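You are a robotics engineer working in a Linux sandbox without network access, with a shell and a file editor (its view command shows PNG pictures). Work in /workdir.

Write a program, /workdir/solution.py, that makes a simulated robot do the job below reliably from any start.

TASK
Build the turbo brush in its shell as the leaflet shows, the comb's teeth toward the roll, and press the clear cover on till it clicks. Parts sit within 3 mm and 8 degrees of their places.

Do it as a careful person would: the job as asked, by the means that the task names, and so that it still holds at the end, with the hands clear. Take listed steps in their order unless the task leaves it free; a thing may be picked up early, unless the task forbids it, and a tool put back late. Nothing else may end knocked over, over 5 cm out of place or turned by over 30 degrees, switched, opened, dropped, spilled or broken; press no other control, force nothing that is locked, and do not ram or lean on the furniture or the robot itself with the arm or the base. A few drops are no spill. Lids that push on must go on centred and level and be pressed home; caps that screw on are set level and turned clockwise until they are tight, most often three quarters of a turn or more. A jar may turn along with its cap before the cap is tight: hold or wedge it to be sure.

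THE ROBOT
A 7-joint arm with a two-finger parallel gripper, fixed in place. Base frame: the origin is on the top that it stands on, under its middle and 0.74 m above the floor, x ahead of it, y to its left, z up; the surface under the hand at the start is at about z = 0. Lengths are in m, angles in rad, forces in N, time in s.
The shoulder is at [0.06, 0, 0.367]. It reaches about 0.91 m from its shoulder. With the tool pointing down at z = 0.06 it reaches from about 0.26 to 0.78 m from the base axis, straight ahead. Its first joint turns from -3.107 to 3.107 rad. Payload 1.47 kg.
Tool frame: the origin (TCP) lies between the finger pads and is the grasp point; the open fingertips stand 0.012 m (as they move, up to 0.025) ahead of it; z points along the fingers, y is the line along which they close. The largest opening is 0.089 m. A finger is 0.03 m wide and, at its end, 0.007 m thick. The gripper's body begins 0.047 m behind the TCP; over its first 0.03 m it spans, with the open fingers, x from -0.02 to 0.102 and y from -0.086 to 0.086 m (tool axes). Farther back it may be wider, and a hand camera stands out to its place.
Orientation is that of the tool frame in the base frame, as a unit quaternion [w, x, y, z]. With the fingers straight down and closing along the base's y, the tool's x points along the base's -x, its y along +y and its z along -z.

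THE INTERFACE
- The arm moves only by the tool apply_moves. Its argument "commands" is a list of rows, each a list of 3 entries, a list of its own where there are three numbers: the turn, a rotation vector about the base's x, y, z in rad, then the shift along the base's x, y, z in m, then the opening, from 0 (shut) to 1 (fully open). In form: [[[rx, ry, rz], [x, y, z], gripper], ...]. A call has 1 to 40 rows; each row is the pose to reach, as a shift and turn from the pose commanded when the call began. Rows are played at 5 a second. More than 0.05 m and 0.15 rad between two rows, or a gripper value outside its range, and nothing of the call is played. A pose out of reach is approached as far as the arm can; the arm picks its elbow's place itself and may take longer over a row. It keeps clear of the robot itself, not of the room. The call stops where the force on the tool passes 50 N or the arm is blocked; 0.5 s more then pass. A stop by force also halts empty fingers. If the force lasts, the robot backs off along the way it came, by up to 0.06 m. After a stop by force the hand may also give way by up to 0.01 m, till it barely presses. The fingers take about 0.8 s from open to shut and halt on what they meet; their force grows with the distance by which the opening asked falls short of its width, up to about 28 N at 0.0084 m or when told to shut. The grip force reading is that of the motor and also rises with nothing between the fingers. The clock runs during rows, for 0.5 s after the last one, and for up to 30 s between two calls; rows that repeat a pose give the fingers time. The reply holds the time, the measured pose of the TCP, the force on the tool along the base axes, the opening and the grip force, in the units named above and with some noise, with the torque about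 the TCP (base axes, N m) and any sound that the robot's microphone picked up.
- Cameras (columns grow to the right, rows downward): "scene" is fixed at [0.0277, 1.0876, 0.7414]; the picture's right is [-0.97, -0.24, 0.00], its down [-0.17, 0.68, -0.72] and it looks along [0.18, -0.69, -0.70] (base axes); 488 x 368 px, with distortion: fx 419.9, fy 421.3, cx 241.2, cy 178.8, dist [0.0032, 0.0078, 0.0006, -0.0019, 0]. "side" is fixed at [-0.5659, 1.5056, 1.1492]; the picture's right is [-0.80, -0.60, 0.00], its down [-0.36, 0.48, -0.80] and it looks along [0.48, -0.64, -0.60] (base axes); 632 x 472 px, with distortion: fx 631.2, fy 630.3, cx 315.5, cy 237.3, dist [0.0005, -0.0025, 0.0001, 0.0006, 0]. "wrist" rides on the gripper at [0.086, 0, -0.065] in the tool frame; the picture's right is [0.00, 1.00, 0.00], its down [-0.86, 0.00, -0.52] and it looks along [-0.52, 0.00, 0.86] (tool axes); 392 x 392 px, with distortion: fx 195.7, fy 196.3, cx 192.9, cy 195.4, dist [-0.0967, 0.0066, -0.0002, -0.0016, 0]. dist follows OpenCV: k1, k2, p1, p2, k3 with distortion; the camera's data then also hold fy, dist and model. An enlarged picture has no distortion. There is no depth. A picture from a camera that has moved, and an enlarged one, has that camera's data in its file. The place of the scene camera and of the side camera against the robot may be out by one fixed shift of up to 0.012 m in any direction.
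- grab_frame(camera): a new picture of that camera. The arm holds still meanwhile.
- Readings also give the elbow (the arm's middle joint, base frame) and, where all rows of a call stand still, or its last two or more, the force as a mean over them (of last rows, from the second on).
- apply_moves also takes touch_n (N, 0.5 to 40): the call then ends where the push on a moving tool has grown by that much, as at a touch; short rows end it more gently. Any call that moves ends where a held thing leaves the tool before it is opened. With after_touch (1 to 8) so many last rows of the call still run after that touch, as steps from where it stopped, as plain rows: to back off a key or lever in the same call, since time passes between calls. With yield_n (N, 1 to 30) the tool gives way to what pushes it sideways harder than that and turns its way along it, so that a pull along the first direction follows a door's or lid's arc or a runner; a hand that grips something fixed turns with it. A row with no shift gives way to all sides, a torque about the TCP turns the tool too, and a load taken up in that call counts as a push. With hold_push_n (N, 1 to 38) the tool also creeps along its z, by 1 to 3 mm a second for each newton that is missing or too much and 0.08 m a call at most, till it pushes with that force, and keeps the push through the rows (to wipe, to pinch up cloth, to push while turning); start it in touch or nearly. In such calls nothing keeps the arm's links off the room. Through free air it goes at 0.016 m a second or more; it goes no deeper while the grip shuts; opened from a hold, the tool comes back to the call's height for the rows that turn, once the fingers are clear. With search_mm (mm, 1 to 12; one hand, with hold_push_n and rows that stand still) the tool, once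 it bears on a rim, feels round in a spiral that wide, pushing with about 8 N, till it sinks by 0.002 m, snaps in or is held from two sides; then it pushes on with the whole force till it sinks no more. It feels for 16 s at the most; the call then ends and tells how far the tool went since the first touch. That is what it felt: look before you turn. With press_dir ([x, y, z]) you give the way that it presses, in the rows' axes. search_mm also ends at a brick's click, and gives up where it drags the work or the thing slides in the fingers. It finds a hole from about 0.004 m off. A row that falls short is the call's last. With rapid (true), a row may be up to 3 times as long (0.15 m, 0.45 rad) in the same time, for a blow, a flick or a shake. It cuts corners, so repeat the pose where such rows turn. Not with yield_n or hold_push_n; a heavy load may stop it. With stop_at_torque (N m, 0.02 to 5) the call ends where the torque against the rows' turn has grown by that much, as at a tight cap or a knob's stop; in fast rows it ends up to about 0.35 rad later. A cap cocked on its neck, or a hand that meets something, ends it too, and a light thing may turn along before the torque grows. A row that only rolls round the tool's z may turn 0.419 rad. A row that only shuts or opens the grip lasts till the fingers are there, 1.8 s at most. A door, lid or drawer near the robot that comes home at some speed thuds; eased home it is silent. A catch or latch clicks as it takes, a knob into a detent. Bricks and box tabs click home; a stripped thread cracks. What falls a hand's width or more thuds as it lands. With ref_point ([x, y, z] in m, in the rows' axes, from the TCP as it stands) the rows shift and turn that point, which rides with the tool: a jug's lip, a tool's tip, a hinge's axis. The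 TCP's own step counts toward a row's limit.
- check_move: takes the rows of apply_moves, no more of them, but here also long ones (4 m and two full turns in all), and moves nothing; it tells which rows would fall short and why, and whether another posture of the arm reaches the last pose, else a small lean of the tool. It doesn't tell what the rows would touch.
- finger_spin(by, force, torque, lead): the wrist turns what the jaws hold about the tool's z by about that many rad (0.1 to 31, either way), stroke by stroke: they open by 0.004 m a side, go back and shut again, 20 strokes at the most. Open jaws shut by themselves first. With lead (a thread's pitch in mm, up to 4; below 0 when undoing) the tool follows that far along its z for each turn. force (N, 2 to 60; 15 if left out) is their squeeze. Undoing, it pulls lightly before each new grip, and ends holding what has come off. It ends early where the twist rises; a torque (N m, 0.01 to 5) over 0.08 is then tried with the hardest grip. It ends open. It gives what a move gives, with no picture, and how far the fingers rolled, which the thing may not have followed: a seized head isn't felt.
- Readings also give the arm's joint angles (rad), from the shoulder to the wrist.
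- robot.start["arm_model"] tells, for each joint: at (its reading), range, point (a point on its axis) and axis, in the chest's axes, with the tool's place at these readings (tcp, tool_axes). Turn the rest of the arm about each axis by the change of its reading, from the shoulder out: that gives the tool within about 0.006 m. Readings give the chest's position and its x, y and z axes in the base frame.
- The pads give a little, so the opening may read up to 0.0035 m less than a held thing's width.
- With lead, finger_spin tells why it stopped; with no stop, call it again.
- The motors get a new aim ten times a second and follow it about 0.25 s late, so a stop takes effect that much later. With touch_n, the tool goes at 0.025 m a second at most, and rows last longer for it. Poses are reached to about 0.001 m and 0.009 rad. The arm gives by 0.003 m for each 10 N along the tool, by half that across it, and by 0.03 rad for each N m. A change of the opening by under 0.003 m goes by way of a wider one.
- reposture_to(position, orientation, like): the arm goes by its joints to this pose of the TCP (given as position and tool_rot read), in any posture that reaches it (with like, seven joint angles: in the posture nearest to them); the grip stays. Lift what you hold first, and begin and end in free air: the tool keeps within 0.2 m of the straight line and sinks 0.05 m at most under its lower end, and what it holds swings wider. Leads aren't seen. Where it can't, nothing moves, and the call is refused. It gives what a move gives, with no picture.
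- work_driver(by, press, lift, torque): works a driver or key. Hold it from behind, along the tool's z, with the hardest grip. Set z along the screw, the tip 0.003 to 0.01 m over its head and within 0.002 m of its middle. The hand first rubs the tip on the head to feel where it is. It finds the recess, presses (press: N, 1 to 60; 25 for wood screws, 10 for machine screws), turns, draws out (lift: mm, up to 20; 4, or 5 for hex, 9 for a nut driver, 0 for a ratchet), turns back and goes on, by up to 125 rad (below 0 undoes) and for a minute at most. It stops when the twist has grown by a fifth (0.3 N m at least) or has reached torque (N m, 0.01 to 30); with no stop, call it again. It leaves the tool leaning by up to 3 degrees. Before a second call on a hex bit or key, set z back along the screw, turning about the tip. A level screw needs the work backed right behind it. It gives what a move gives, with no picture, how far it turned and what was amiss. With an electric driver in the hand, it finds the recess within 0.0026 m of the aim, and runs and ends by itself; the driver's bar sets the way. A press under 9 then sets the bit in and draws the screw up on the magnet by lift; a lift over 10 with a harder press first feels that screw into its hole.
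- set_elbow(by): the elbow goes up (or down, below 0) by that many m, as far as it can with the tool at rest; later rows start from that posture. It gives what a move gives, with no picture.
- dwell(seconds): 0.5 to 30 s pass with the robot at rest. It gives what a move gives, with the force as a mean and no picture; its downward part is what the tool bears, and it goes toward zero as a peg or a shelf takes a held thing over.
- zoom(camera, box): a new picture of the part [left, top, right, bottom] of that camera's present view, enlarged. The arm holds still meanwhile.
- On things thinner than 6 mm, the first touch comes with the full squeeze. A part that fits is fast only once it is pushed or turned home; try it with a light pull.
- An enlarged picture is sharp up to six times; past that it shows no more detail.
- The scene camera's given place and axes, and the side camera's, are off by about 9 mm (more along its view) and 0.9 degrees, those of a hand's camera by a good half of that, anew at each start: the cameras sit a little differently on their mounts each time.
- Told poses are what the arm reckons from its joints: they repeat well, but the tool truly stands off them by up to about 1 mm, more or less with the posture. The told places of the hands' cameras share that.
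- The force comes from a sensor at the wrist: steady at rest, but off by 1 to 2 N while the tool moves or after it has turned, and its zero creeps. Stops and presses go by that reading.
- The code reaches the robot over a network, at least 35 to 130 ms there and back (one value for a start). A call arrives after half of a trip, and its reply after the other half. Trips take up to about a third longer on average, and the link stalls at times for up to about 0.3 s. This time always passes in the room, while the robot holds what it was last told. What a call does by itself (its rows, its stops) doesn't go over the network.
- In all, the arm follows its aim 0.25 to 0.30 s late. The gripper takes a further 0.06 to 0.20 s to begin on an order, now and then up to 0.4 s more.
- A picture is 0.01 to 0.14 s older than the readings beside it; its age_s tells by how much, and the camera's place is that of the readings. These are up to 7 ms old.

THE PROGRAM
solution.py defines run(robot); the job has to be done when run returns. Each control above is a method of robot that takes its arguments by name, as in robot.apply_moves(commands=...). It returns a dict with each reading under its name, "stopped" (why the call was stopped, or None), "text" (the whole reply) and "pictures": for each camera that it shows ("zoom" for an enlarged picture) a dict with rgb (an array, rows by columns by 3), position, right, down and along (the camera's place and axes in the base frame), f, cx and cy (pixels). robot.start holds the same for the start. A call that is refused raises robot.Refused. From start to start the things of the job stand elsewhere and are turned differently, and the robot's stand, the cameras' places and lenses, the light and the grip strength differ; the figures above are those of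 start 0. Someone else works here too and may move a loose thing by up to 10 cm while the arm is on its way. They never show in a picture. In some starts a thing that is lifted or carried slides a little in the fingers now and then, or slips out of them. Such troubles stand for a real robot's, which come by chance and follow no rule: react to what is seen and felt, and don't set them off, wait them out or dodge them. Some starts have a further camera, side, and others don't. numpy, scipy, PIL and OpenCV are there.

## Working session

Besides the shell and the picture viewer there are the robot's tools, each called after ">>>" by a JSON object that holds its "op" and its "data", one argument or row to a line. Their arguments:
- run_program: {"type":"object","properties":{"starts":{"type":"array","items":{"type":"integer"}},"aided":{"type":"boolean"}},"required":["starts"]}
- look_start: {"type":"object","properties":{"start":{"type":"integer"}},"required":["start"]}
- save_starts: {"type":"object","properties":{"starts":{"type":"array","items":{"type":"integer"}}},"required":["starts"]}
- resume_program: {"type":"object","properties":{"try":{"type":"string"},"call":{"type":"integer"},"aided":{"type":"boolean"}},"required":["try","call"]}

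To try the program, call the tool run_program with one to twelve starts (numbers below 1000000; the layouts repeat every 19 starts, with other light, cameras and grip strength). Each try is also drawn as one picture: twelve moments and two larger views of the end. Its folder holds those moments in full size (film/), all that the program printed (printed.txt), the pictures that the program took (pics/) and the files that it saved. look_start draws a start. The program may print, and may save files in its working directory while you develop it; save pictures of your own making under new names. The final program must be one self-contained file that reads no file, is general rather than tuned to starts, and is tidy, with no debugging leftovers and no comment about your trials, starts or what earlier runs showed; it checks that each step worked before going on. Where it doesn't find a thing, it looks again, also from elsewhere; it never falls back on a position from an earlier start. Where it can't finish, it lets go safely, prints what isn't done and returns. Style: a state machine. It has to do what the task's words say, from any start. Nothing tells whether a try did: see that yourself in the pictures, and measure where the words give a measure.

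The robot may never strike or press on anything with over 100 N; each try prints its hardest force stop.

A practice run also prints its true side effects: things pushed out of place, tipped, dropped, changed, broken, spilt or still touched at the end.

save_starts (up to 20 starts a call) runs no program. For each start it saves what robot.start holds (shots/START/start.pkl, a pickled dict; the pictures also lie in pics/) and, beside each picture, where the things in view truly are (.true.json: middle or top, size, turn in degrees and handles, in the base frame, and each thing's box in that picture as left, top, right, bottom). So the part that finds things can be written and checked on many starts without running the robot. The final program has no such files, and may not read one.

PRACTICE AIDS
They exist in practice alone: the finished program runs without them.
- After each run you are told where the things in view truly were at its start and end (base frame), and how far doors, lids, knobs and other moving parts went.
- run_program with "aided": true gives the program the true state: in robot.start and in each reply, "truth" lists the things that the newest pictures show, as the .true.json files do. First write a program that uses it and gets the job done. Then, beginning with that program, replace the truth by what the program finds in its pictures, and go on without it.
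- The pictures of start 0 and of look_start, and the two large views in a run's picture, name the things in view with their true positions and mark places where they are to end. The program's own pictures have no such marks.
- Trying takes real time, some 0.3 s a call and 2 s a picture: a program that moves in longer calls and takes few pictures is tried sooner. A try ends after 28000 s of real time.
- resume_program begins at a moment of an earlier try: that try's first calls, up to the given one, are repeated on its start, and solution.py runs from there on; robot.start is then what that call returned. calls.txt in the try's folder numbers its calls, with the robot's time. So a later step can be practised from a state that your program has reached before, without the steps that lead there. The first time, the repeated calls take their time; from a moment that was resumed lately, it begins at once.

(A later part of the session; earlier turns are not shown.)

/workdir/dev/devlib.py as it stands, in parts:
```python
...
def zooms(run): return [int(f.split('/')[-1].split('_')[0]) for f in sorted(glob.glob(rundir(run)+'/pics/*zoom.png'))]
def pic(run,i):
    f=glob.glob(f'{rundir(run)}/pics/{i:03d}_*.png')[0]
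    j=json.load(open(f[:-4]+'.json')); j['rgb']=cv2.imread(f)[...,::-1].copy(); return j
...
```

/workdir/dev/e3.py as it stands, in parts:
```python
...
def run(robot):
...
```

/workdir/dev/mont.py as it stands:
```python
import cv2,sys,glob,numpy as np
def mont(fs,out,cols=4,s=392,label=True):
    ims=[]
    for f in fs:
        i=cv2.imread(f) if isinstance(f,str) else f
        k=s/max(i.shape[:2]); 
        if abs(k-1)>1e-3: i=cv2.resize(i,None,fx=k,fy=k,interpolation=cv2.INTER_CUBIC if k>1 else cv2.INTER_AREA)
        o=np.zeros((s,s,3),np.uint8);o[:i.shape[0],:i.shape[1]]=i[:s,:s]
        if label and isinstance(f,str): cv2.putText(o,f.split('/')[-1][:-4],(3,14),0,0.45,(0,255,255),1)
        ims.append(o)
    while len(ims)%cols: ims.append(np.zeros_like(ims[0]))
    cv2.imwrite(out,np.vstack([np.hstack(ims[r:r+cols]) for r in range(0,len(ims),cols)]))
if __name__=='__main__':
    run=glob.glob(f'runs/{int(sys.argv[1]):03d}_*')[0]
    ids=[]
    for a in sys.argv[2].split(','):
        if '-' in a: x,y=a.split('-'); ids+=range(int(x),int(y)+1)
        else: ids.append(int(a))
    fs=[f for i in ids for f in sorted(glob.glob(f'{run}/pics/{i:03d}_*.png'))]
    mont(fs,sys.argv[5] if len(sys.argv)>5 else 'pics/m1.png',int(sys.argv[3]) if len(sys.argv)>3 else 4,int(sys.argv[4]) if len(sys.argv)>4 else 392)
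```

```bash
cd /workdir; cat dev/src/30_vision.py dev/src/40_arm.py
```

```text
# ---------------------------------------------------------------------------------------------
# Fitting models to pictures
# ---------------------------------------------------------------------------------------------

class View:
    """An undistorted picture, the camera that took it, and the hand as it stood then."""

    def __init__(self, picture, camera_error, tool=None, hand=None):
        self.image = picture['rgb'].astype(np.float32)
        self.size = np.array(self.image.shape[1::-1])
        self.focal, self.middle = picture['f'], np.array([picture['cx'], picture['cy']])
        self.told = told_camera(picture)
        self.camera_error, self.tool, self.hand = camera_error, tool, hand

    @property
    def camera(self):
        return self.told @ self.camera_error

    def project(self, points):
        local = carry(inverse(self.camera), points)
        depth = np.maximum(local[..., 2], 1.0)
        return local[..., :2] / depth[..., None] * self.focal + self.middle, depth

    def on_level(self, pixels, height):
        """Where the rays through the pixels meet a level plane."""
        camera = self.camera
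        rays = (np.asarray(pixels) - self.middle) / self.focal @ camera[:3, :2].T + camera[:3, 2]
        return camera[:3, 3] + rays * (height - camera[2, 3]) / np.minimum(rays[..., 2:], -1e-3)

    def sees(self, points, bodies, margin=3):
        """Which points lie in the picture with neither the hand nor one of the bodies in front."""
        pixels, _ = self.project(points)
        seen = np.all((pixels > margin) & (pixels < self.size - 1 - margin), axis=1)
        for body in bodies + [self.hand] * (self.hand is not None):
            if seen.any():
                back = inverse(body.pose_in(self))
                seen[seen] = ~body.model.hides(carry(back, points[seen]), carry(back, self.camera[:3, 3]))
        return seen

    def edges_of(self, body, others):
        """The body's visible edge points, their pixels, the picture's normals there, and mm per pixel."""
        pose = body.pose_in(self)
        outline = body.model.outline(carry(inverse(pose), self.camera[:3, 3]))
        points, along = carry(pose, outline[:, 0]), outline[:, 1] @ pose[:3, :3].T
        seen = self.sees(points, [body] + others)
        points, along = points[seen], along[seen]
        pixels, depth = self.project(points)
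        tangent = unit(self.project(points + 0.1 * along)[0] - pixels)
        return points, pixels, tangent[:, ::-1] * [1, -1], depth / self.focal

    def edges_near(self, pixels, normals, span):
        """The four clearest edges on a line across each pixel: their offsets and clearness, 0 to 1."""
        steps = np.arange(-span, span + 1)
        line = pixels[:, None] + steps[:, None] * normals[:, None]
        sideways = 1.5 * normals[:, None, ::-1] * [1, -1]
        profile = sum(sample(self.image, line + k * sideways) for k in (-1, 0, 1)) / 3
        slope = np.linalg.norm(gaussian_filter1d(profile, 1.0, axis=1, order=1, mode='nearest'), axis=2)
        before, here, after = slope[:, :-2], slope[:, 1:-1], slope[:, 2:]
        contrast = np.where((here > before) & (here >= after), here / np.sqrt(profile[:, 1:-1].mean(2) + 20), 0)
        offsets = steps[1:-1] + (after - before) / np.maximum(4 * here - 2 * (before + after), 1e-6)
        best = np.argsort(-contrast, axis=1)[:, :4]
        contrast = np.take_along_axis(contrast, best, 1)
        clearness = contrast ** 4 / (contrast ** 4 + 0.25 ** 4) * np.minimum(0.5 + contrast / 3, 1)
        return np.where(contrast > 0, np.take_along_axis(offsets, best, 1), 0), clearness


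def told_camera(picture):
    pose = shift(*1000 * np.array(picture['position']))
    axes = np.array([picture['right'], picture['down'], picture['along']]).T
    pose[:3, :3] = Rotation.from_matrix(axes).as_matrix()
    return pose


def sample(image, pixels):
    return cv2.remap(image, pixels.astype(np.float32), None, cv2.INTER_LINEAR, borderMode=cv2.BORDER_REPLICATE)


def edge_terms(view, body, others, reach):
    """For each visible edge point: how it moves across its edge with the body's pose and with the
    camera's, the picture's edges within reach (all in mm), their clearness and the blur."""
    points, pixels, normals, scale = view.edges_of(body, others)
    if len(points) < 4:
        return None
    offsets, clearness = view.edges_near(pixels, normals, int(np.clip(reach / np.median(scale), 2, 50)) + 2)
    camera = view.camera
    local = carry(inverse(camera), points)
    across = np.c_[normals, -(normals * local[:, :2]).sum(1) / local[:, 2]]
    to_body = inverse(body.pose_in(view)) @ camera
    by_body = across @ to_body[:3, :3].T
    rates = np.c_[by_body, np.cross(carry(to_body, local), by_body), -across, -np.cross(local, across)]
    return rates, offsets * scale[:, None], clearness, np.hypot(0.2, 0.6 * scale)


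def refine(bodies, views, others=(), reach=3.0, doubt=None, camera_doubt=None):
    """Moves the bodies till their edges lie on those of the pictures.

    doubt tells for each body how far off its present pose may be (three shifts and three turns
    about its own axes, in mm and degrees). With camera_doubt the camera's error is fitted too."""
    count = 6 * len(bodies)
    doubts = list(doubt or [(20, 20, 20, 20, 20, 20)] * len(bodies)) + [camera_doubt or (1e-6,) * 6]
    stiffness = (np.array(doubts) * [1, 1, 1, *[np.pi / 180] * 3]).ravel() ** -2.0
    total = np.zeros(count + 6)
    for width in np.geomspace(reach, 0.5, int(np.log2(reach / 0.5) * 1.3) + 2):
        rows = []
        for view, (index, body) in itertools.product(views, enumerate(bodies)):
            terms = edge_terms(view, body, [b for b in [*bodies, *others] if b is not body], width * 1.5)
            if terms:
                rates = np.zeros((len(terms[0]), count + 6))
                rates[:, 6 * index:6 * index + 6], rates[:, count:] = terms[0][:, :6], terms[0][:, 6:]
                rows.append((rates, *terms[1:], np.full(len(rates), body.model.step / 8)))
        if not rows:
            return
        rates, offsets, clearness, blur, share = (np.concatenate(column) for column in zip(*rows))
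        step = np.zeros(count + 6)
        for spread in np.geomspace(width / 1.5, width / 4, 6):
            sigma = np.hypot(spread, blur)
            match = clearness * np.exp(-0.5 * ((offsets - (rates @ step)[:, None]) / sigma[:, None]) ** 2)
            match *= (share / sigma ** 2 / (match.sum(1) + 0.25))[:, None]
            step = np.linalg.solve((rates.T * match.sum(1)) @ rates + np.diag(stiffness),
                                   rates.T @ (match * offsets).sum(1) - stiffness * total)
        total += step
        for index, body in enumerate(bodies):
            body.pose = body.pose @ twist(step[6 * index:6 * index + 6])
        if camera_doubt:
            views[0].camera_error[:] = views[0].camera_error @ twist(step[count:])


def edge_support(body, views, others=()):
    """The share of the body's visible edges that the pictures bear out, and their length in mm."""
    hits = []
    for view in views:
        terms = edge_terms(view, body, list(others), 1.0)
        if terms:
            _, offsets, clearness, blur = terms
            hits += list((clearness * np.exp(-0.5 * (offsets / (1.5 * blur[:, None])) ** 2)).max(1))
    return (float(np.mean(hits)) if hits else 0.0), len(hits) * body.model.step


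# ---------------------------------------------------------------------------------------------
# The arm
# ---------------------------------------------------------------------------------------------

FULL_GAP = 89.0
POINTING_DOWN = turn('y', 180)


class Setback(Exception):
    """A step did not go as planned."""


class Arm:
    """Kinematics, moves and pictures."""

    def __init__(self, robot):
        self.robot = robot
        model, chest = robot.start['arm_model'], np.array(robot.start['chest position'])
        self.rest, self.axes = np.array(model['at']), unit(np.array(model['axis']))
        self.low, self.high = np.array(model['range']).T
        self.pivots = 1000 * (np.array(model['point']) + chest)
        self.rest_tool = shift(*1000 * (np.array(model['tcp']) + chest))
        self.rest_tool[:3, :3] = Rotation.from_matrix(np.array(model['tool_axes']).T).as_matrix()
        self.reading = robot.dwell(seconds=1.0)
        self.lens = robot.grab_frame(camera='wrist')['pictures']['wrist']
        self.mount = inverse(self.tool) @ told_camera(self.lens)
        self.camera_error = np.eye(4)
        self.aim, self.opening, self.heard = self.tool, FULL_GAP, ''

    @property
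    def tool(self):
        w, x, y, z = self.reading['tool_rot']
        pose = shift(*1000 * np.array(self.reading['position']))
        pose[:3, :3] = Rotation.from_quat([x, y, z, w]).as_matrix()
        return pose

    @property
    def joints(self):
        return np.array(self.reading['joint angles'])

    @property
    def gap(self):
        return 1000 * self.reading['finger_gap']

    def forward(self, joints):
        """The tool's pose, and a point and the direction of each joint's axis."""
        turns = Rotation.from_rotvec(self.axes * (joints - self.rest)[:, None]).as_matrix()
        links = np.tile(np.eye(4), (7, 1, 1))
        links[:, :3, :3], links[:, :3, 3] = turns, self.pivots - np.einsum('nij,nj->ni', turns, self.pivots)
        links = np.array(list(itertools.accumulate(links, np.matmul)))
        pivots = np.einsum('nij,nj->ni', links[:, :3, :3], self.pivots) + links[:, :3, 3]
        return links[-1] @ self.rest_tool, pivots, np.einsum('nij,nj->ni', links[:, :3, :3], self.axes)

    def solve(self, pose, seed=None):
        """Joint angles that reach the pose with room to spare, or None."""
        wrist = carry(pose, (0, 0, -270)) - self.pivots[1]
        if np.linalg.norm(wrist) > 725:
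            return None
        if seed is not None:
            return self._converge(pose, seed, seed[2])
        bearing = np.arctan2(wrist[1], wrist[0])
        local = turn('z', -np.degrees(bearing)) @ pose
        for roll in 0, np.sign(local[1, 2]) * 1.3, np.sign(local[1, 2]) * 2.6:
            guess = np.array([bearing, 0.3, 0, 2.0, roll, 0.9, 0])
            spin = self.forward(guess)[0][:3, :3].T @ pose[:3, :3]
            guess[6] = np.arctan2(spin[1, 0] - spin[0, 1], spin[0, 0] + spin[1, 1])
            joints = self._converge(pose, guess, 0.0, wrap=True)
            if joints is not None:
                return joints
        return None

    def _converge(self, pose, joints, swivel, wrap=False):
        joints, last = joints.copy(), np.inf
        for count in range(40):
            tool, pivots, axes = self.forward(joints)
            miss = np.r_[pose[:3, 3] - tool[:3, 3], 300 * Rotation.from_matrix(pose[:3, :3] @ tool[:3, :3].T).as_rotvec()]
            size = np.linalg.norm(miss)
            if size < 0.5:
                return joints
            if count > 6 and size > 0.97 * last:
                return None
            last = size
            rates = np.vstack([np.cross(axes, tool[:3, 3] - pivots).T, 300 * axes.T, [0, 0, 6, 0, 0, 0, 0]])
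            step = np.linalg.solve(rates.T @ rates + (2 + size) * np.eye(7), rates.T @ np.r_[miss, 6 * (swivel - joints[2])])
            joints += step * min(1, 0.5 / np.abs(step).max())
            if wrap and count < 6:
                joints[6] = (joints[6] + np.pi) % (2 * np.pi) - np.pi
            joints = np.clip(joints, self.low + 0.04, self.high - 0.04)
        return None

    def _note(self, reading):
        self.reading = reading
        self.heard += ' '.join(line for line in reading['text'].splitlines() if line.startswith('heard'))

    def swing(self, pose, joints):
        """A long move by the joints, through free air."""
        x, y, z, w = Rotation.from_matrix(pose[:3, :3]).as_quat().tolist()
        try:
            self._note(self.robot.reposture_to(position=(pose[:3, 3] / 1000).tolist(), orientation=[w, x, y, z], like=joints.tolist()))
        except self.robot.Refused as refusal:
            raise Setback(f'the arm cannot get there ({refusal})') from None
        self.aim = pose
        if self.reading['stopped'] or np.linalg.norm(self.tool[:3, 3] - pose[:3, 3]) > 5:
            self.aim = self.tool
            raise Setback('the arm was stopped on its way')

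    def rows(self, poses, pace):
        """Rows that lead along straight lines through the poses, at pace mm a row."""
        rows, last = [], self.aim
        for pose in poses:
            step = untwist(inverse(last) @ pose)
            count = int(np.ceil(max(np.linalg.norm(step[:3]) / pace, np.linalg.norm(step[3:]) / min(0.12, pace / 60), 1e-3)))
            for part in np.arange(1, count + 1) / count:
                between = last @ twist(part * step)
                spin = Rotation.from_matrix(between[:3, :3] @ self.aim[:3, :3].T).as_rotvec()
                rows.append([spin.tolist(), ((between[:3, 3] - self.aim[:3, 3]) / 1000).tolist(), self.opening / FULL_GAP])
            last = pose
        return rows

    def move(self, *poses, pace=20.0, **guards):
        """Moves along straight lines; tells whether something stopped the move."""
        rows = self.rows(poses, pace)
        while len(rows) > 39:
            pace *= 1.3
            rows = self.rows(poses, pace)
        self._note(self.robot.apply_moves(commands=rows + rows[-1:], **guards))
        stopped = bool(self.reading['stopped'])
        self.aim = poses[-1].copy()
        if stopped or guards.get('hold_push_n') or np.linalg.norm(self.tool[:3, 3] - self.aim[:3, 3]) > 4:
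            self.aim[:3, 3] = self.tool[:3, 3]
        if np.linalg.norm(untwist(inverse(self.aim) @ self.tool)[3:]) > 0.02:
            self.aim = self.tool
        return stopped

    def set_gap(self, opening):
        self.opening = float(np.clip(opening, 0, FULL_GAP))
        self._note(self.robot.apply_moves(commands=[[[0, 0, 0], [0, 0, 0], self.opening / FULL_GAP]] * 2))

    def wait(self):
        self._note(self.robot.dwell(seconds=0.5))

    def pixels(self, points):
        """Where the hand camera's plain picture shows the points."""
        local = carry(inverse(self.tool @ self.mount @ self.camera_error), points)
        flat = np.clip(local[:, :2] / np.maximum(local[:, 2:], 1), -1.3, 1.3)
        square = (flat ** 2).sum(1, keepdims=True)
        flat = flat * (1 + self.lens['dist'][0] * square + self.lens['dist'][1] * square ** 2)
        return flat * [self.lens['f'], self.lens['fy']] + [self.lens['cx'], self.lens['cy']]

    def zoom(self, middle, side):
        """An enlarged square of the hand camera's picture."""
        size = self.lens['rgb'].shape[0]
        side = int(np.clip(side, size / 6, size))
        left, top = (int(corner) for corner in np.clip(np.array(middle) - side / 2, 0, size - side))
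        picture = self.robot.zoom(camera='wrist', box=[left, top, left + side, top + side])['pictures']['zoom']
        hand = Body(hand_model(round(self.gap)), np.eye(4), held=True)
        return View(picture, self.camera_error, told_camera(picture) @ inverse(self.mount), hand)

    def picture_of(self, points, margin=1.2):
        pixels = np.clip(self.pixels(points), 0, self.lens['rgb'].shape[0])
        return self.zoom((pixels.min(0) + pixels.max(0)) / 2, margin * np.ptp(pixels, axis=0).max())
```

```bash
cd /workdir; cat dev/devlib.py dev/e3.py
```

```text
import glob,json,pickle,sys,time
for f in sorted(glob.glob('/workdir/dev/src/*.py')): exec(compile(open(f).read(),f,'exec'))
from mont import mont
np.set_printoptions(suppress=True,precision=2,linewidth=200)
MOUNT=shift(86.3,0,-65); MOUNT[:3,:3]=np.array([[0,1,0],[-0.8559,0,-0.5172],[-0.5172,0,0.8559]]).T
MOUNT[:3,:3]=Rotation.from_matrix(MOUNT[:3,:3]).as_matrix()
def rundir(run): return glob.glob(f'/workdir/runs/{run:03d}_*')[0]
def zooms(run): return [int(f.split('/')[-1].split('_')[0]) for f in sorted(glob.glob(rundir(run)+'/pics/*zoom.png'))]
def pic(run,i):
    f=glob.glob(f'{rundir(run)}/pics/{i:03d}_*.png')[0]
    j=json.load(open(f[:-4]+'.json')); j['rgb']=cv2.imread(f)[...,::-1].copy(); return j
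def mkview(run,i,err,hand=None):
    p=pic(run,i); v=View(p,err,told_camera(p)@inverse(MOUNT),hand); v.i=i; return v
def draw(view,bodies,others=(),k=2,gamma=0.6,col=None):
    im=(255*(view.image[...,::-1]/255)**gamma).astype(np.uint8); im=cv2.resize(im,None,fx=k,fy=k,interpolation=cv2.INTER_CUBIC)
    for n,b in enumerate(bodies):
        _,px,_,_=view.edges_of(b,[o for o in [*bodies,*others] if o is not b and o is not view.hand])
        for u,v in (px+0.5)*k-0.5: cv2.circle(im,(int(round(u*16)),int(round(v*16))),12,col or [(0,0,255),(0,255,0),(255,0,255),(0,255,255),(255,255,0)][n%5],-1,cv2.LINE_AA,4)
    return im
def fit_shape(fn,P,step,sets,fixed=(),iters=(1.0,0.7,0.5,0.4,0.3),sig=1.0,free_cam=False,verbose=True):
    """sets: list of (pose, held, views, others). fits the parameters P and the poses"""
    P=dict(P); names=[k for k in P if k not in fixed]; poses=[s[0].copy() for s in sets]; P0=dict(P)
    errs=[]
    for s in sets:
        if not any(s[2][0].camera_error is e for e in errs): errs.append(s[2][0].camera_error)
    for width in iters:
        m=Model(step,**fn(**P)); V=m.corners
        dV=np.stack([(np.vstack([s for ss in fn(**{**P,k:P[k]+0.01}).values() for s in ss])-V)/0.01 for k in names],-1)
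        # express each edge point by two corners of one solid
        E=m.edges; D=np.zeros((len(E),3,len(names))); done=np.zeros(len(E),bool); o=0
        for s in m.solids:
            rel=s[None]-E[:,None,0]; t=(rel*E[:,None,1]).sum(2); on=np.linalg.norm(rel-t[...,None]*E[:,None,1],axis=2)<1e-5
            sup=((rel*E[:,None,2]).sum(2).max(1)<1e-3)&((rel*E[:,None,3]).sum(2).max(1)<1e-3)
            ta=np.where(on&(t<0),t,-1e9); tb=np.where(on&(t>0),t,1e9); a=ta.argmax(1); b=tb.argmin(1); ta=ta.max(1); tb=tb.min(1)
            ok=(ta>-1e8)&(tb<1e8)&~done&sup; w=(tb/(tb-ta))[:,None,None]
            D[ok]=(w*dV[o+a]+(1-w)*dV[o+b])[ok]; done|=ok; o+=len(s)
        from scipy.spatial import cKDTree
        tree=cKDTree(E[:,0]); n=len(names); N=n+6*len(sets)+6*len(errs); rows=[]
        for si,(s,pose) in enumerate(zip(sets,poses)):
            b=Body(m,pose,s[1]); ei=[e is s[2][0].camera_error for e in errs].index(True)
            for v in s[2]:
                t=edge_terms(v,b,list(s[3]),width*1.5)
                if not t: continue
                pts=carry(inverse(b.pose_in(v)),v.edges_of(b,list(s[3]))[0]); idx=tree.query(pts)[1]
                R=np.zeros((len(pts),N)); R[:,:n]=np.einsum('ni,nik->nk',t[0][:,:3],D[idx]); R[:,n+6*si:n+6*si+6]=t[0][:,:6]
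                k=n+6*len(sets)+6*ei; R[:,k:k+6]=t[0][:,6:]
                rows.append((R,*t[1:]))
        R,off,cl,blur=(np.concatenate(c) for c in zip(*rows))
        stiff=np.r_[np.full(n,sig**-2),np.tile([.01,.01,.01,30,30,30],len(sets)),np.tile([.05,.05,.05,3e3,3e3,3e3] if free_cam else [1e9]*3+[1e14]*3,len(errs))]
        x=np.zeros(N); tot=np.zeros(N); tot[:n]=[P[k]-P0[k] for k in names]
        for spread in np.geomspace(width/1.5,width/4,8):
            sg=np.hypot(spread,blur*0.8); M=cl*np.exp(-0.5*((off-(R@x)[:,None])/sg[:,None])**2); M*=(step/8/sg**2/(M.sum(1)+0.25))[:,None]
            H=(R.T*M.sum(1))@R+np.diag(stiff); x=np.linalg.solve(H,R.T@(M*off).sum(1)-stiff*tot)
        for k,d in zip(names,x): P[k]+=d
        poses=[p@twist(x[n+6*i:n+6*i+6]) for i,p in enumerate(poses)]
        for i,e in enumerate(errs): e[:]=e@twist(x[n+6*len(sets)+6*i:][:6])
    sd=np.sqrt(np.diag(np.linalg.inv(H)))
    if verbose: print(', '.join(f'{k}={P[k]:.2f}(±{s:.2f},{P[k]-P0[k]:+.1f})' for k,s in zip(names,sd)))
    return P,poses
def truth(n):
    T={}
    for cam in ('scene','side','wrist'):
        for t in json.load(open(f'/workdir/shots/{n%19}/pics/000_{cam}.true.json'))['things']: T[(t['name'],tuple(t['centre']))]=t
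    return list(T.values())
def start(n): return pickle.load(open(f'/workdir/shots/{n}/start.pkl','rb'))
def startview(n,cam):
    p=dict(start(n)['pictures'][cam]); K=np.array([[p['f'],0,p['cx']],[0,p['fy'],p['cy']],[0,0,1]]); K2=K.copy(); K2[1,1]=p['f']
    p['rgb']=cv2.undistort(p['rgb'],K,np.array(p['dist'],float),None,K2); return View(p,np.eye(4))
class FakeRobot:
    def __init__(s,n): s.start=start(n)
    def dwell(s,**k): return s.start
    def grab_frame(s,**k): return s.start
def fakearm(n):
    a=Arm(FakeRobot(n)); a.mount=MOUNT; return a
def view_pose(target, distance, yaw, tilt):
    pose = turn('z', yaw) @ turn('y', tilt) @ POINTING_DOWN
    sight = np.array([-np.sin(np.radians(20)), 0, np.cos(np.radians(20))])
    pose[:3, 3] = target - pose[:3, :3] @ (np.array([86, 0, -65]) + distance * sight)
    return pose
def run(robot):
    arm=Arm(robot); m=lambda M: np.round(untwist(inverse(shift(86,0,-65)@turn('y',-31.1)@turn('z',90))@M)*[1,1,1,1e3,1e3,1e3],2); print('mount',m(arm.mount))
    T=[t for t in robot.start['truth'] if t['name']=='turbo brush shell']
    if T: S=shift(*np.array(T[0]['centre'])*[1e3,1e3,0])@turn('z',T[0]['yaw'])
    else:
        L=[t for t in robot.start['truth'] if t['name']=='turbo brush leaflet']; C=[t for t in robot.start['truth'] if t['name']=='red comb'][0]
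        S=shift(532,-167)@turn('z',-45) if C['centre'][1]<0 else shift(455,208)
    def go(p):
        for k in range(8):
            q=p.copy(); d=q[:2,3]-[60,0]; r=np.linalg.norm(d); q[:2,3]=[60,0]+d/r*(r+np.clip(430-r,-30*k,30*k))
            if STAND.distance(carry(q,hand_model(89).cloud)).min()<40: continue
            j=arm.solve(q)
            if j is not None and abs(j[4])<2:
                arm.swing(q,j); arm.wait(); return True
        print('no view')
    arm.move(shift(0,0,60)@arm.aim)
    for x,y,s in ((-220,0,90),(-70,30,-90),(70,0,90),(220,30,-90)):
        if not go(view_pose(carry(S,(x,y,0)),430,heading(S)+s,15)): continue
        for v in (70,185):
            for u in (70,196,322): arm.zoom((u,v),140)
    for s in (45,135,225,315):
        if go(view_pose(carry(S,(0,0,15)),270,heading(S)+s,-5)): print('mount',m(inverse(arm.tool)@arm.picture_of(carry(S,SHELL_BOARD.corners),1.05).told))
```

>>> {"op": "run_program", "data": {
  "starts": [10,11,12,13,14,15,16,17,18],
  "aided": true
}}

```text
start 10: the program ran to its end; ended at 44 s after 47 calls; force stops 0; side effects: none; picture: runs/017_start10/film.png
truly, at the start (base frame, m): red comb middle [0.306, -0.026, 0.024], turned -114.0 degrees; bearing block middle [0.308, 0.201, 0.013], turned -43.0 degrees; bearing block middle [0.307, 0.048, 0.022], turned -48.0 degrees; small brush roll middle [0.538, 0.328, 0.034], turned -129.0 degrees; green turbine middle [0.601, 0.279, 0.034], turned -129.0 degrees; orange gear middle [0.698, 0.256, 0.034], turned -129.0 degrees; hose neck middle [0.615, 0.106, 0.019], turned -165.0 degrees; clear turbo brush cover middle [0.37, -0.162, 0.029], turned -140.0 degrees; turbo brush shell middle [0.462, 0.097, 0.026], turned -135.0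 degrees; turbo brush leaflet middle [0.662, -0.149, 0.133], turned -134.0 degrees; comb board middle [0.278, -0.014, 0.011], turned -114.0 degrees; axle board middle [0.611, 0.269, 0.019], turned -129.0 degrees
truly, at the end (base frame, m): red comb middle [0.306, -0.026, 0.024], turned -114.0 degrees; bearing block middle [0.308, 0.201, 0.013], turned -43.0 degrees; bearing block middle [0.307, 0.048, 0.022], turned -48.0 degrees; small brush roll middle [0.538, 0.328, 0.034], turned -129.0 degrees; green turbine middle [0.601, 0.279, 0.034], turned -129.0 degrees; orange gear middle [0.698, 0.256, 0.034], turned -129.0 degrees; hose neck middle [0.615, 0.106, 0.019], turned -165.0 degrees; clear turbo brush cover middle [0.37, -0.162, 0.029], turned -140.0 degrees; turbo brush shell middle [0.462, 0.097, 0.026], turned -135.0 degrees; axle board middle [0.611, 0.269, 0.019], turned -129.0 degrees; comb board middle [0.278, -0.014, 0.011], turned -114.0 degrees; turbo brush leaflet middle [0.662, -0.149, 0.133], turned -134.0 degrees
mount [ 0.1   0.17  0.1  -0.09 -0.06  0.26]
mount [ 0.59 -0.39 -0.35 -0.48 -1.51 -0.41]
mount [ 0.3  -0.09 -0.08 -1.09 -0.57  0.11]
mount [-0.46  0.17  0.13 -0.78  0.83 -0.54]
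mount [ 0.22 -0.69 -0.29 -0.59  0.09 -0.27]

start 11: the program ran to its end; ended at 45 s after 47 calls; force stops 0; side effects: none; picture: runs/017_start11/film.png
truly, at the start (base frame, m): red comb middle [0.709, 0.067, 0.024], turned 25.0 degrees; bearing block middle [0.846, 0.18, 0.013], turned 35.0 degrees; bearing block middle [0.74, 0.164, 0.013], turned 73.0 degrees; small brush roll middle [0.289, 0.145, 0.034], turned 0.0 degrees; green turbine middle [0.288, 0.225, 0.034], turned 0.0 degrees; orange gear middle [0.244, 0.315, 0.034], turned 0.0 degrees; hose neck middle [0.564, 0.309, 0.019], turned -40.0 degrees; clear turbo brush cover middle [0.778, 0.286, 0.029], turned -4.0 degrees; turbo brush shell middle [0.505, 0.158, 0.026], turned 0.0 degrees
truly, at the end (base frame, m): red comb middle [0.709, 0.067, 0.024], turned 25.0 degrees; bearing block middle [0.846, 0.18, 0.013], turned 35.0 degrees; bearing block middle [0.74, 0.164, 0.013], turned 73.0 degrees; small brush roll middle [0.289, 0.145, 0.034], turned 0.0 degrees; green turbine middle [0.288, 0.225, 0.034], turned 0.0 degrees; orange gear middle [0.244, 0.315, 0.034], turned 0.0 degrees; hose neck middle [0.564, 0.309, 0.019], turned -40.0 degrees; clear turbo brush cover middle [0.778, 0.286, 0.029], turned -4.0 degrees; turbo brush shell middle [0.505, 0.158, 0.026], turned 0.0 degrees; axle board middle [0.289, 0.239, 0.019], turned 0.0 degrees; turbo brush leaflet middle [0.505, 0.485, 0.133], turned 0.0 degrees; comb board middle [0.721, 0.039, 0.011], turned 25.0 degrees
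mount [ 0.   -0.45 -0.04 -1.12 -0.21 -1.24]
mount [ 0.11 -0.36  0.13 -1.87 -0.71 -1.8 ]
mount [-0.15 -0.11  0.11  0.68 -0.66  0.14]
mount [-0.09 -0.34 -0.46 -1.19  1.43 -0.55]
mount [ 0.21 -0.39 -0.26 -1.65  0.04  0.97]

start 12: the program ran to its end; ended at 36 s after 36 calls; force stops 0; side effects: none; picture: runs/017_start12/film.png
truly, at the start (base frame, m): red comb middle [0.229, -0.46, 0.024], turned -93.0 degrees; bearing block middle [0.13, -0.137, 0.013], turned 6.0 degrees; bearing block middle [0.286, -0.417, 0.013], turned 95.0 degrees; small brush roll middle [0.212, 0.047, 0.034], turned -98.0 degrees; green turbine middle [0.292, 0.038, 0.034], turned -98.0 degrees; orange gear middle [0.386, 0.069, 0.034], turned -98.0 degrees; hose neck middle [0.472, 0.07, 0.023], turned -128.0 degrees; clear turbo brush cover middle [0.378, -0.426, 0.029], turned -91.0 degrees; turbo brush leaflet middle [0.568, -0.243, 0.133], turned -91.0 degrees; turbo brush shell middle [0.258, -0.205, 0.026], turned -90.0 degrees; comb board middle [0.199, -0.458, 0.011], turned -93.0 degrees; white cone deck middle [0.382, -0.66, 0.01], turned -90.0 degrees
truly, at the end (base frame, m): red comb middle [0.229, -0.46, 0.024], turned -93.0 degrees; bearing block middle [0.13, -0.137, 0.013], turned 6.0 degrees; bearing block middle [0.286, -0.417, 0.013], turned 95.0 degrees; small brush roll middle [0.212, 0.047, 0.034], turned -98.0 degrees; green turbine middle [0.292, 0.038, 0.034], turned -98.0 degrees; orange gear middle [0.386, 0.069, 0.034], turned -98.0 degrees; hose neck middle [0.472, 0.07, 0.023], turned -128.0 degrees; clear turbo brush cover middle [0.378, -0.426, 0.029], turned -91.0 degrees; turbo brush shell middle [0.258, -0.205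, 0.026], turned -90.0 degrees; axle board middle [0.306, 0.034, 0.019], turned -98.0 degrees; turbo brush leaflet middle [0.568, -0.243, 0.133], turned -91.0 degrees; comb board middle [0.199, -0.458, 0.011], turned -93.0 degrees
mount [ 0.31  0.23 -0.26  1.57 -0.43 -2.7 ]
no view
no view
mount [-0.13  0.08 -0.12  0.02  2.09 -0.37]
mount [-0.22 -0.12 -0.3  -0.72  2.1  -0.59]
mount [-0.21 -0.51 -0.33 -2.97  0.43 -2.46]

start 13: the program ran to its end; ended at 44 s after 47 calls; force stops 0; side effects: none; picture: runs/017_start13/film.png
truly, at the start (base frame, m): red comb middle [0.693, 0.166, 0.024], turned -8.0 degrees; bearing block middle [0.526, 0.087, 0.013], turned -74.0 degrees; bearing block middle [0.67, 0.232, 0.013], turned 73.0 degrees; small brush roll middle [0.268, 0.231, 0.034], turned 6.0 degrees; green turbine middle [0.258, 0.311, 0.034], turned 6.0 degrees; orange gear middle [0.205, 0.396, 0.034], turned 6.0 degrees; hose neck middle [0.416, 0.39, 0.019], turned -45.0 degrees; clear turbo brush cover middle [0.738, 0.362, 0.029], turned 7.0 degrees
truly, at the end (base frame, m): red comb middle [0.693, 0.166, 0.024], turned -8.0 degrees; bearing block middle [0.526, 0.087, 0.013], turned -74.0 degrees; bearing block middle [0.67, 0.232, 0.013], turned 73.0 degrees; small brush roll middle [0.268, 0.231, 0.034], turned 6.0 degrees; green turbine middle [0.258, 0.311, 0.034], turned 6.0 degrees; orange gear middle [0.205, 0.396, 0.034], turned 6.0 degrees; hose neck middle [0.416, 0.39, 0.019], turned -45.0 degrees; clear turbo brush cover middle [0.738, 0.362, 0.029], turned 7.0 degrees; turbo brush shell middle [0.505, 0.258, 0.026], turned 0.0 degrees; axle board middle [0.258, 0.325, 0.019], turned 6.0 degrees; comb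 board middle [0.689, 0.136, 0.011], turned -8.0 degrees; turbo brush leaflet middle [0.505, 0.585, 0.133], turned 0.0 degrees
mount [ 0.77 -0.   -0.32  1.02  0.03 -1.69]
mount [-0.01  0.11 -0.15  0.84  0.56 -1.06]
mount [-0.33  0.08 -0.24  0.14  1.71  0.52]
mount [-0.29 -0.59 -0.45 -2.01  0.87 -0.83]
mount [ 0.66 -0.27 -0.25  0.54 -0.75 -1.85]

start 14: the program ran to its end; ended at 47 s after 47 calls; force stops 0; side effects: none; picture: runs/017_start14/film.png
truly, at the start (base frame, m): red comb middle [0.257, -0.092, 0.024], turned -147.0 degrees; bearing block middle [0.229, 0.158, 0.013], turned -25.0 degrees; bearing block middle [0.314, 0.123, 0.013], turned -83.0 degrees; small brush roll middle [0.521, 0.364, 0.034], turned -146.0 degrees; green turbine middle [0.566, 0.299, 0.034], turned -146.0 degrees; orange gear middle [0.652, 0.248, 0.034], turned -146.0 degrees; hose neck middle [0.818, 0.143, 0.019], turned -143.0 degrees; clear turbo brush cover middle [0.364, -0.156, 0.029], turned -136.0 degrees; turbo brush shell middle [0.462, 0.097, 0.026], turned -135.0 degrees; axle board middle [0.573, 0.286, 0.019], turned -146.0 degrees; turbo brush leaflet middle [0.651, -0.162, 0.133], turned -137.0 degrees; comb board middle [0.241, -0.067, 0.011], turned -147.0 degrees
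truly, at the end (base frame, m): red comb middle [0.257, -0.092, 0.024], turned -147.0 degrees; bearing block middle [0.229, 0.158, 0.013], turned -25.0 degrees; bearing block middle [0.314, 0.123, 0.013], turned -83.0 degrees; small brush roll middle [0.521, 0.364, 0.034], turned -146.0 degrees; green turbine middle [0.566, 0.299, 0.034], turned -146.0 degrees; orange gear middle [0.652, 0.248, 0.034], turned -146.0 degrees; hose neck middle [0.818, 0.143, 0.019], turned -143.0 degrees; clear turbo brush cover middle [0.364, -0.156, 0.029], turned -136.0 degrees; turbo brush shell middle [0.462, 0.097, 0.026], turned -135.0 degrees; axle board middle [0.573, 0.286, 0.019], turned -146.0 degrees; turbo brush leaflet middle [0.651, -0.162, 0.133], turned -137.0 degrees; comb board middle [0.241, -0.067, 0.011], turned -147.0 degrees
mount [-0.2  -0.63 -0.5  -0.9   0.99  2.27]
mount [-0.41  0.23  0.27  0.69 -0.48  1.49]
mount [-0.4  -0.41 -0.32 -1.81  0.93  1.31]
mount [ 0.09 -0.8  -0.57 -2.72  0.17 -1.24]
mount [ 0.05  0.39 -0.25  1.19 -2.08 -1.72]

start 15: the program ran to its end; ended at 35 s after 36 calls; force stops 0; side effects: none; picture: runs/017_start15/film.png
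truly, at the start (base frame, m): red comb middle [0.135, -0.431, 0.024], turned -106.0 degrees; bearing block middle [0.428, -0.238, 0.013], turned -140.0 degrees; bearing block middle [0.097, -0.298, 0.013], turned -29.0 degrees; small brush roll middle [0.2, 0.003, 0.034], turned -88.0 degrees; green turbine middle [0.28, 0.007, 0.034], turned -88.0 degrees; orange gear middle [0.369, 0.053, 0.034], turned -88.0 degrees; hose neck middle [0.429, 0.145, 0.019], turned -70.0 degrees; clear turbo brush cover middle [0.298, -0.459, 0.029], turned -111.0 degrees; turbo brush shell middle [0.258, -0.205, 0.026], turned -90.0 degrees; turbo brush leaflet middle [0.569, -0.144, 0.133], turned -92.0 degrees; axle board middle [0.295, 0.005, 0.019], turned -88.0 degrees; comb board middle [0.107, -0.423, 0.011], turned -106.0 degrees
truly, at the end (base frame, m): red comb middle [0.135, -0.431, 0.024], turned -106.0 degrees; bearing block middle [0.428, -0.238, 0.013], turned -140.0 degrees; bearing block middle [0.097, -0.298, 0.013], turned -29.0 degrees; small brush roll middle [0.2, 0.003, 0.034], turned -88.0 degrees; green turbine middle [0.28, 0.007, 0.034], turned -88.0 degrees; orange gear middle [0.369, 0.053, 0.034], turned -88.0 degrees; hose neck middle [0.429, 0.145, 0.019], turned -70.0 degrees; clear turbo brush cover middle [0.298, -0.459, 0.029], turned -111.0 degrees; turbo brush shell middle [0.258, -0.205, 0.026], turned -90.0 degrees; axle board middle [0.295, 0.005, 0.019], turned -88.0 degrees; turbo brush leaflet middle [0.569, -0.144, 0.133], turned -92.0 degrees; comb board middle [0.107, -0.423, 0.011], turned -106.0 degrees
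mount [ 0.68 -0.52 -0.31 -1.35 -2.33 -0.83]
no view
no view
mount [ 0.4   0.09 -0.07  0.5  -1.76  1.13]
mount [ 0.03  0.18  0.04 -0.35  1.37  2.61]
mount [-0.54  0.09 -0.32 -0.73  0.38  1.57]

start 16: the program ran to its end; ended at 49 s after 47 calls; force stops 0; side effects: none; picture: runs/017_start16/film.png
truly, at the start (base frame, m): red comb middle [0.383, 0.023, 0.024], turned -134.0 degrees; bearing block middle [0.386, 0.124, 0.022], turned -98.0 degrees; bearing block middle [0.626, 0.251, 0.013], turned -86.0 degrees; small brush roll middle [0.629, 0.437, 0.034], turned -136.0 degrees; green turbine middle [0.686, 0.381, 0.034], turned -136.0 degrees; orange gear middle [0.78, 0.346, 0.034], turned -136.0 degrees; hose neck middle [0.643, 0.044, 0.019], turned 126.0 degrees; clear turbo brush cover middle [0.472, -0.074, 0.029], turned -138.0 degrees; comb board middle [0.362, 0.044, 0.011], turned -134.0 degrees; turbo brush shell middle [0.532, 0.168, 0.026], turned -135.0 degrees; turbo brush leaflet middle [0.756, -0.056, 0.133], turned -134.0 degrees
truly, at the end (base frame, m): red comb middle [0.383, 0.023, 0.024], turned -134.0 degrees; bearing block middle [0.386, 0.124, 0.022], turned -98.0 degrees; bearing block middle [0.626, 0.251, 0.013], turned -86.0 degrees; small brush roll middle [0.629, 0.437, 0.034], turned -136.0 degrees; green turbine middle [0.686, 0.381, 0.034], turned -136.0 degrees; orange gear middle [0.78, 0.346, 0.034], turned -136.0 degrees; hose neck middle [0.643, 0.044, 0.019], turned 126.0 degrees; clear turbo brush cover middle [0.472, -0.074, 0.029], turned -138.0 degrees; turbo brush shell middle [0.532, 0.168, 0.026], turned -135.0 degrees; comb board middle [0.362, 0.044, 0.011], turned -134.0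 degrees; axle board middle [0.695, 0.369, 0.019], turned -136.0 degrees; turbo brush leaflet middle [0.756, -0.056, 0.133], turned -134.0 degrees
mount [ 0.   -0.22 -0.6  -0.18 -0.27  0.25]
mount [-0.49 -0.31 -0.29  0.6   0.25  1.23]
mount [ 0.2  -0.61 -0.69 -1.09 -1.91  0.32]
mount [ 0.74  0.24 -0.02  0.52 -0.12  0.84]
mount [-0.28  0.33 -0.15 -1.23 -0.05  0.58]

start 17: the program ran to its end; ended at 45 s after 47 calls; force stops 0; side effects: none; picture: runs/017_start17/film.png
truly, at the start (base frame, m): red comb middle [0.155, -0.364, 0.024], turned -121.0 degrees; bearing block middle [0.313, -0.227, 0.013], turned -67.0 degrees; bearing block middle [0.251, -0.244, 0.013], turned -27.0 degrees; small brush roll middle [0.208, 0.106, 0.034], turned -89.0 degrees; green turbine middle [0.288, 0.109, 0.034], turned -89.0 degrees; orange gear middle [0.378, 0.153, 0.034], turned -89.0 degrees; hose neck middle [0.436, 0.259, 0.019], turned -3.0 degrees; clear turbo brush cover middle [0.324, -0.372, 0.029], turned -105.0 degrees; turbo brush leaflet middle [0.583, -0.167, 0.133], turned -89.0 degrees; turbo brush shell middle [0.258, -0.105, 0.026], turned -90.0 degrees; axle board middle [0.303, 0.107, 0.019], turned -89.0 degrees
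truly, at the end (base frame, m): red comb middle [0.155, -0.364, 0.024], turned -121.0 degrees; bearing block middle [0.313, -0.227, 0.013], turned -67.0 degrees; bearing block middle [0.251, -0.244, 0.013], turned -27.0 degrees; small brush roll middle [0.208, 0.106, 0.034], turned -89.0 degrees; green turbine middle [0.288, 0.109, 0.034], turned -89.0 degrees; orange gear middle [0.378, 0.153, 0.034], turned -89.0 degrees; hose neck middle [0.436, 0.259, 0.019], turned -3.0 degrees; clear turbo brush cover middle [0.324, -0.372, 0.029], turned -105.0 degrees; turbo brush shell middle [0.258, -0.105, 0.026], turned -90.0 degrees; axle board middle [0.303, 0.107, 0.019], turned -89.0 degrees; turbo brush leaflet middle [0.583, -0.167, 0.133], turned -89.0 degrees; comb board middle [0.129, -0.349, 0.011], turned -121.0 degrees
mount [ 0.72 -0.31 -0.33 -0.34 -0.76 -1.23]
mount [ 0.67 -0.4  -0.28  0.58 -1.89 -1.12]
mount [ 0.3   0.03 -0.03  0.83  0.37 -1.51]
mount [-0.38 -0.13  0.02 -1.82  0.54  1.27]
mount [-0.03 -0.46 -0.56 -0.82 -0.87 -0.55]

start 18: the program ran to its end; ended at 49 s after 47 calls; force stops 0; side effects: none; picture: runs/017_start18/film.png
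truly, at the start (base frame, m): red comb middle [0.766, 0.041, 0.024], turned -24.0 degrees; bearing block middle [0.676, 0.071, 0.008], turned -114.0 degrees; bearing block middle [0.641, 0.071, 0.013], turned 31.0 degrees; small brush roll middle [0.284, 0.078, 0.034], turned 7.0 degrees; green turbine middle [0.273, 0.157, 0.034], turned 7.0 degrees; orange gear middle [0.219, 0.242, 0.034], turned 7.0 degrees; hose neck middle [0.166, 0.337, 0.019], turned 104.0 degrees; clear turbo brush cover middle [0.764, 0.213, 0.029], turned -95.0 degrees; turbo brush shell middle [0.505, 0.108, 0.026], turned 0.0 degrees; axle board middle [0.273, 0.172, 0.019], turned 7.0 degrees; turbo brush leaflet middle [0.499, 0.43, 0.133], turned -1.0 degrees; comb board middle [0.754, 0.014, 0.011], turned -24.0 degrees
truly, at the end (base frame, m): red comb middle [0.766, 0.041, 0.024], turned -24.0 degrees; bearing block middle [0.676, 0.071, 0.008], turned -114.0 degrees; bearing block middle [0.641, 0.071, 0.013], turned 31.0 degrees; small brush roll middle [0.284, 0.078, 0.034], turned 7.0 degrees; green turbine middle [0.273, 0.157, 0.034], turned 7.0 degrees; orange gear middle [0.219, 0.242, 0.034], turned 7.0 degrees; hose neck middle [0.166, 0.337, 0.019], turned 104.0 degrees; clear turbo brush cover middle [0.764, 0.213, 0.029], turned -95.0 degrees; turbo brush shell middle [0.505, 0.108, 0.026], turned 0.0 degrees; axle board middle [0.273, 0.172, 0.019], turned 7.0 degrees; turbo brush leaflet middle [0.499, 0.43, 0.133], turned -1.0 degrees; comb board middle [0.754, 0.014, 0.011], turned -24.0 degrees
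mount [ 0.07 -0.63 -0.5  -1.43  1.63 -0.44]
mount [ 0.38 -0.38 -0.3  -0.66  2.41 -1.1 ]
mount [-0.02  0.22  0.01  0.92  0.24 -1.87]
mount [-0.64  0.16 -0.4   0.27  1.45 -0.32]
mount [-0.07 -0.65 -0.74 -0.6   2.39 -0.42]
```

```bash
cd /workdir/dev; cat mont.py; python - <<'E'
import re
s=open('devlib.py').read()
s=s.replace("def rundir(run): return glob.glob(f'/workdir/runs/{run:03d}_*')[0]",
"def rundir(run): return glob.glob(f'/workdir/runs/{run:03d}_*')[0] if isinstance(run,int) else f'/workdir/runs/{run[0]:03d}_start{run[1]}'\ndef surveyrun(n): return (15 if n==5 else 16 if n<10 else 17,n)")
open('devlib.py','w').write(s)
E
cat > v1.py <<'E'
from devlib import *
n=int(sys.argv[1]); r=surveyrun(n); z=zooms(r); print(z)
ims=[pic(r,i)['rgb'][...,::-1] for i in z]
rows=[np.hstack(ims[k:k+3]) for k in range(0,len(ims)//6*6,3)]
quads=[np.vstack(rows[k:k+2]) for k in range(0,len(rows),2)]
while len(quads)<4: quads.append(quads[0]*0)
im=np.vstack([np.hstack(quads[:2]),np.hstack(quads[2:4])])
cv2.imwrite('/workdir/pics/v1.png',cv2.resize(im,None,fx=0.8,fy=0.8,interpolation=cv2.INTER_AREA))
E
python v1.py 12; ls ../runs/017_start12 ../runs/017_start12/pics | head -50
```

```text
import cv2,sys,glob,numpy as np
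def mont(fs,out,cols=4,s=392,label=True):
    ims=[]
    for f in fs:
        i=cv2.imread(f) if isinstance(f,str) else f
        k=s/max(i.shape[:2]); 
        if abs(k-1)>1e-3: i=cv2.resize(i,None,fx=k,fy=k,interpolation=cv2.INTER_CUBIC if k>1 else cv2.INTER_AREA)
        o=np.zeros((s,s,3),np.uint8);o[:i.shape[0],:i.shape[1]]=i[:s,:s]
        if label and isinstance(f,str): cv2.putText(o,f.split('/')[-1][:-4],(3,14),0,0.45,(0,255,255),1)
        ims.append(o)
    while len(ims)%cols: ims.append(np.zeros_like(ims[0]))
    cv2.imwrite(out,np.vstack([np.hstack(ims[r:r+cols]) for r in range(0,len(ims),cols)]))
if __name__=='__main__':
    run=glob.glob(f'runs/{int(sys.argv[1]):03d}_*')[0]
    ids=[]
    for a in sys.argv[2].split(','):
        if '-' in a: x,y=a.split('-'); ids+=range(int(x),int(y)+1)
        else: ids.append(int(a))
    fs=[f for i in ids for f in sorted(glob.glob(f'{run}/pics/{i:03d}_*.png'))]
    mont(fs,sys.argv[5] if len(sys.argv)>5 else 'pics/m1.png',int(sys.argv[3]) if len(sys.argv)>3 else 4,int(sys.argv[4]) if len(sys.argv)>4 else 392)
[7, 8, 9, 10, 11, 12, 16, 17, 18, 19, 20, 21, 25, 26, 27, 28, 29, 30, 34, 37, 41]
../runs/017_start12:
calls.txt
film
film.png
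pics
printed.txt
solution.py

../runs/017_start12/pics:
000_scene.json
000_scene.png
000_side.json
000_side.png
000_wrist.json
000_wrist.png
002_wrist.json
002_wrist.png
007_zoom.json
007_zoom.png
008_zoom.json
008_zoom.png
009_zoom.json
009_zoom.png
010_zoom.json
010_zoom.png
011_zoom.json
011_zoom.png
012_zoom.json
012_zoom.png
016_zoom.json
016_zoom.png
017_zoom.json
017_zoom.png
018_zoom.json
018_zoom.png
019_zoom.json
019_zoom.png
020_zoom.json
020_zoom.png
021_zoom.json
021_zoom.png
025_zoom.json
025_zoom.png
026_zoom.json
026_zoom.png
027_zoom.json
027_zoom.png
028_zoom.json
028_zoom.png
029_zoom.json
```

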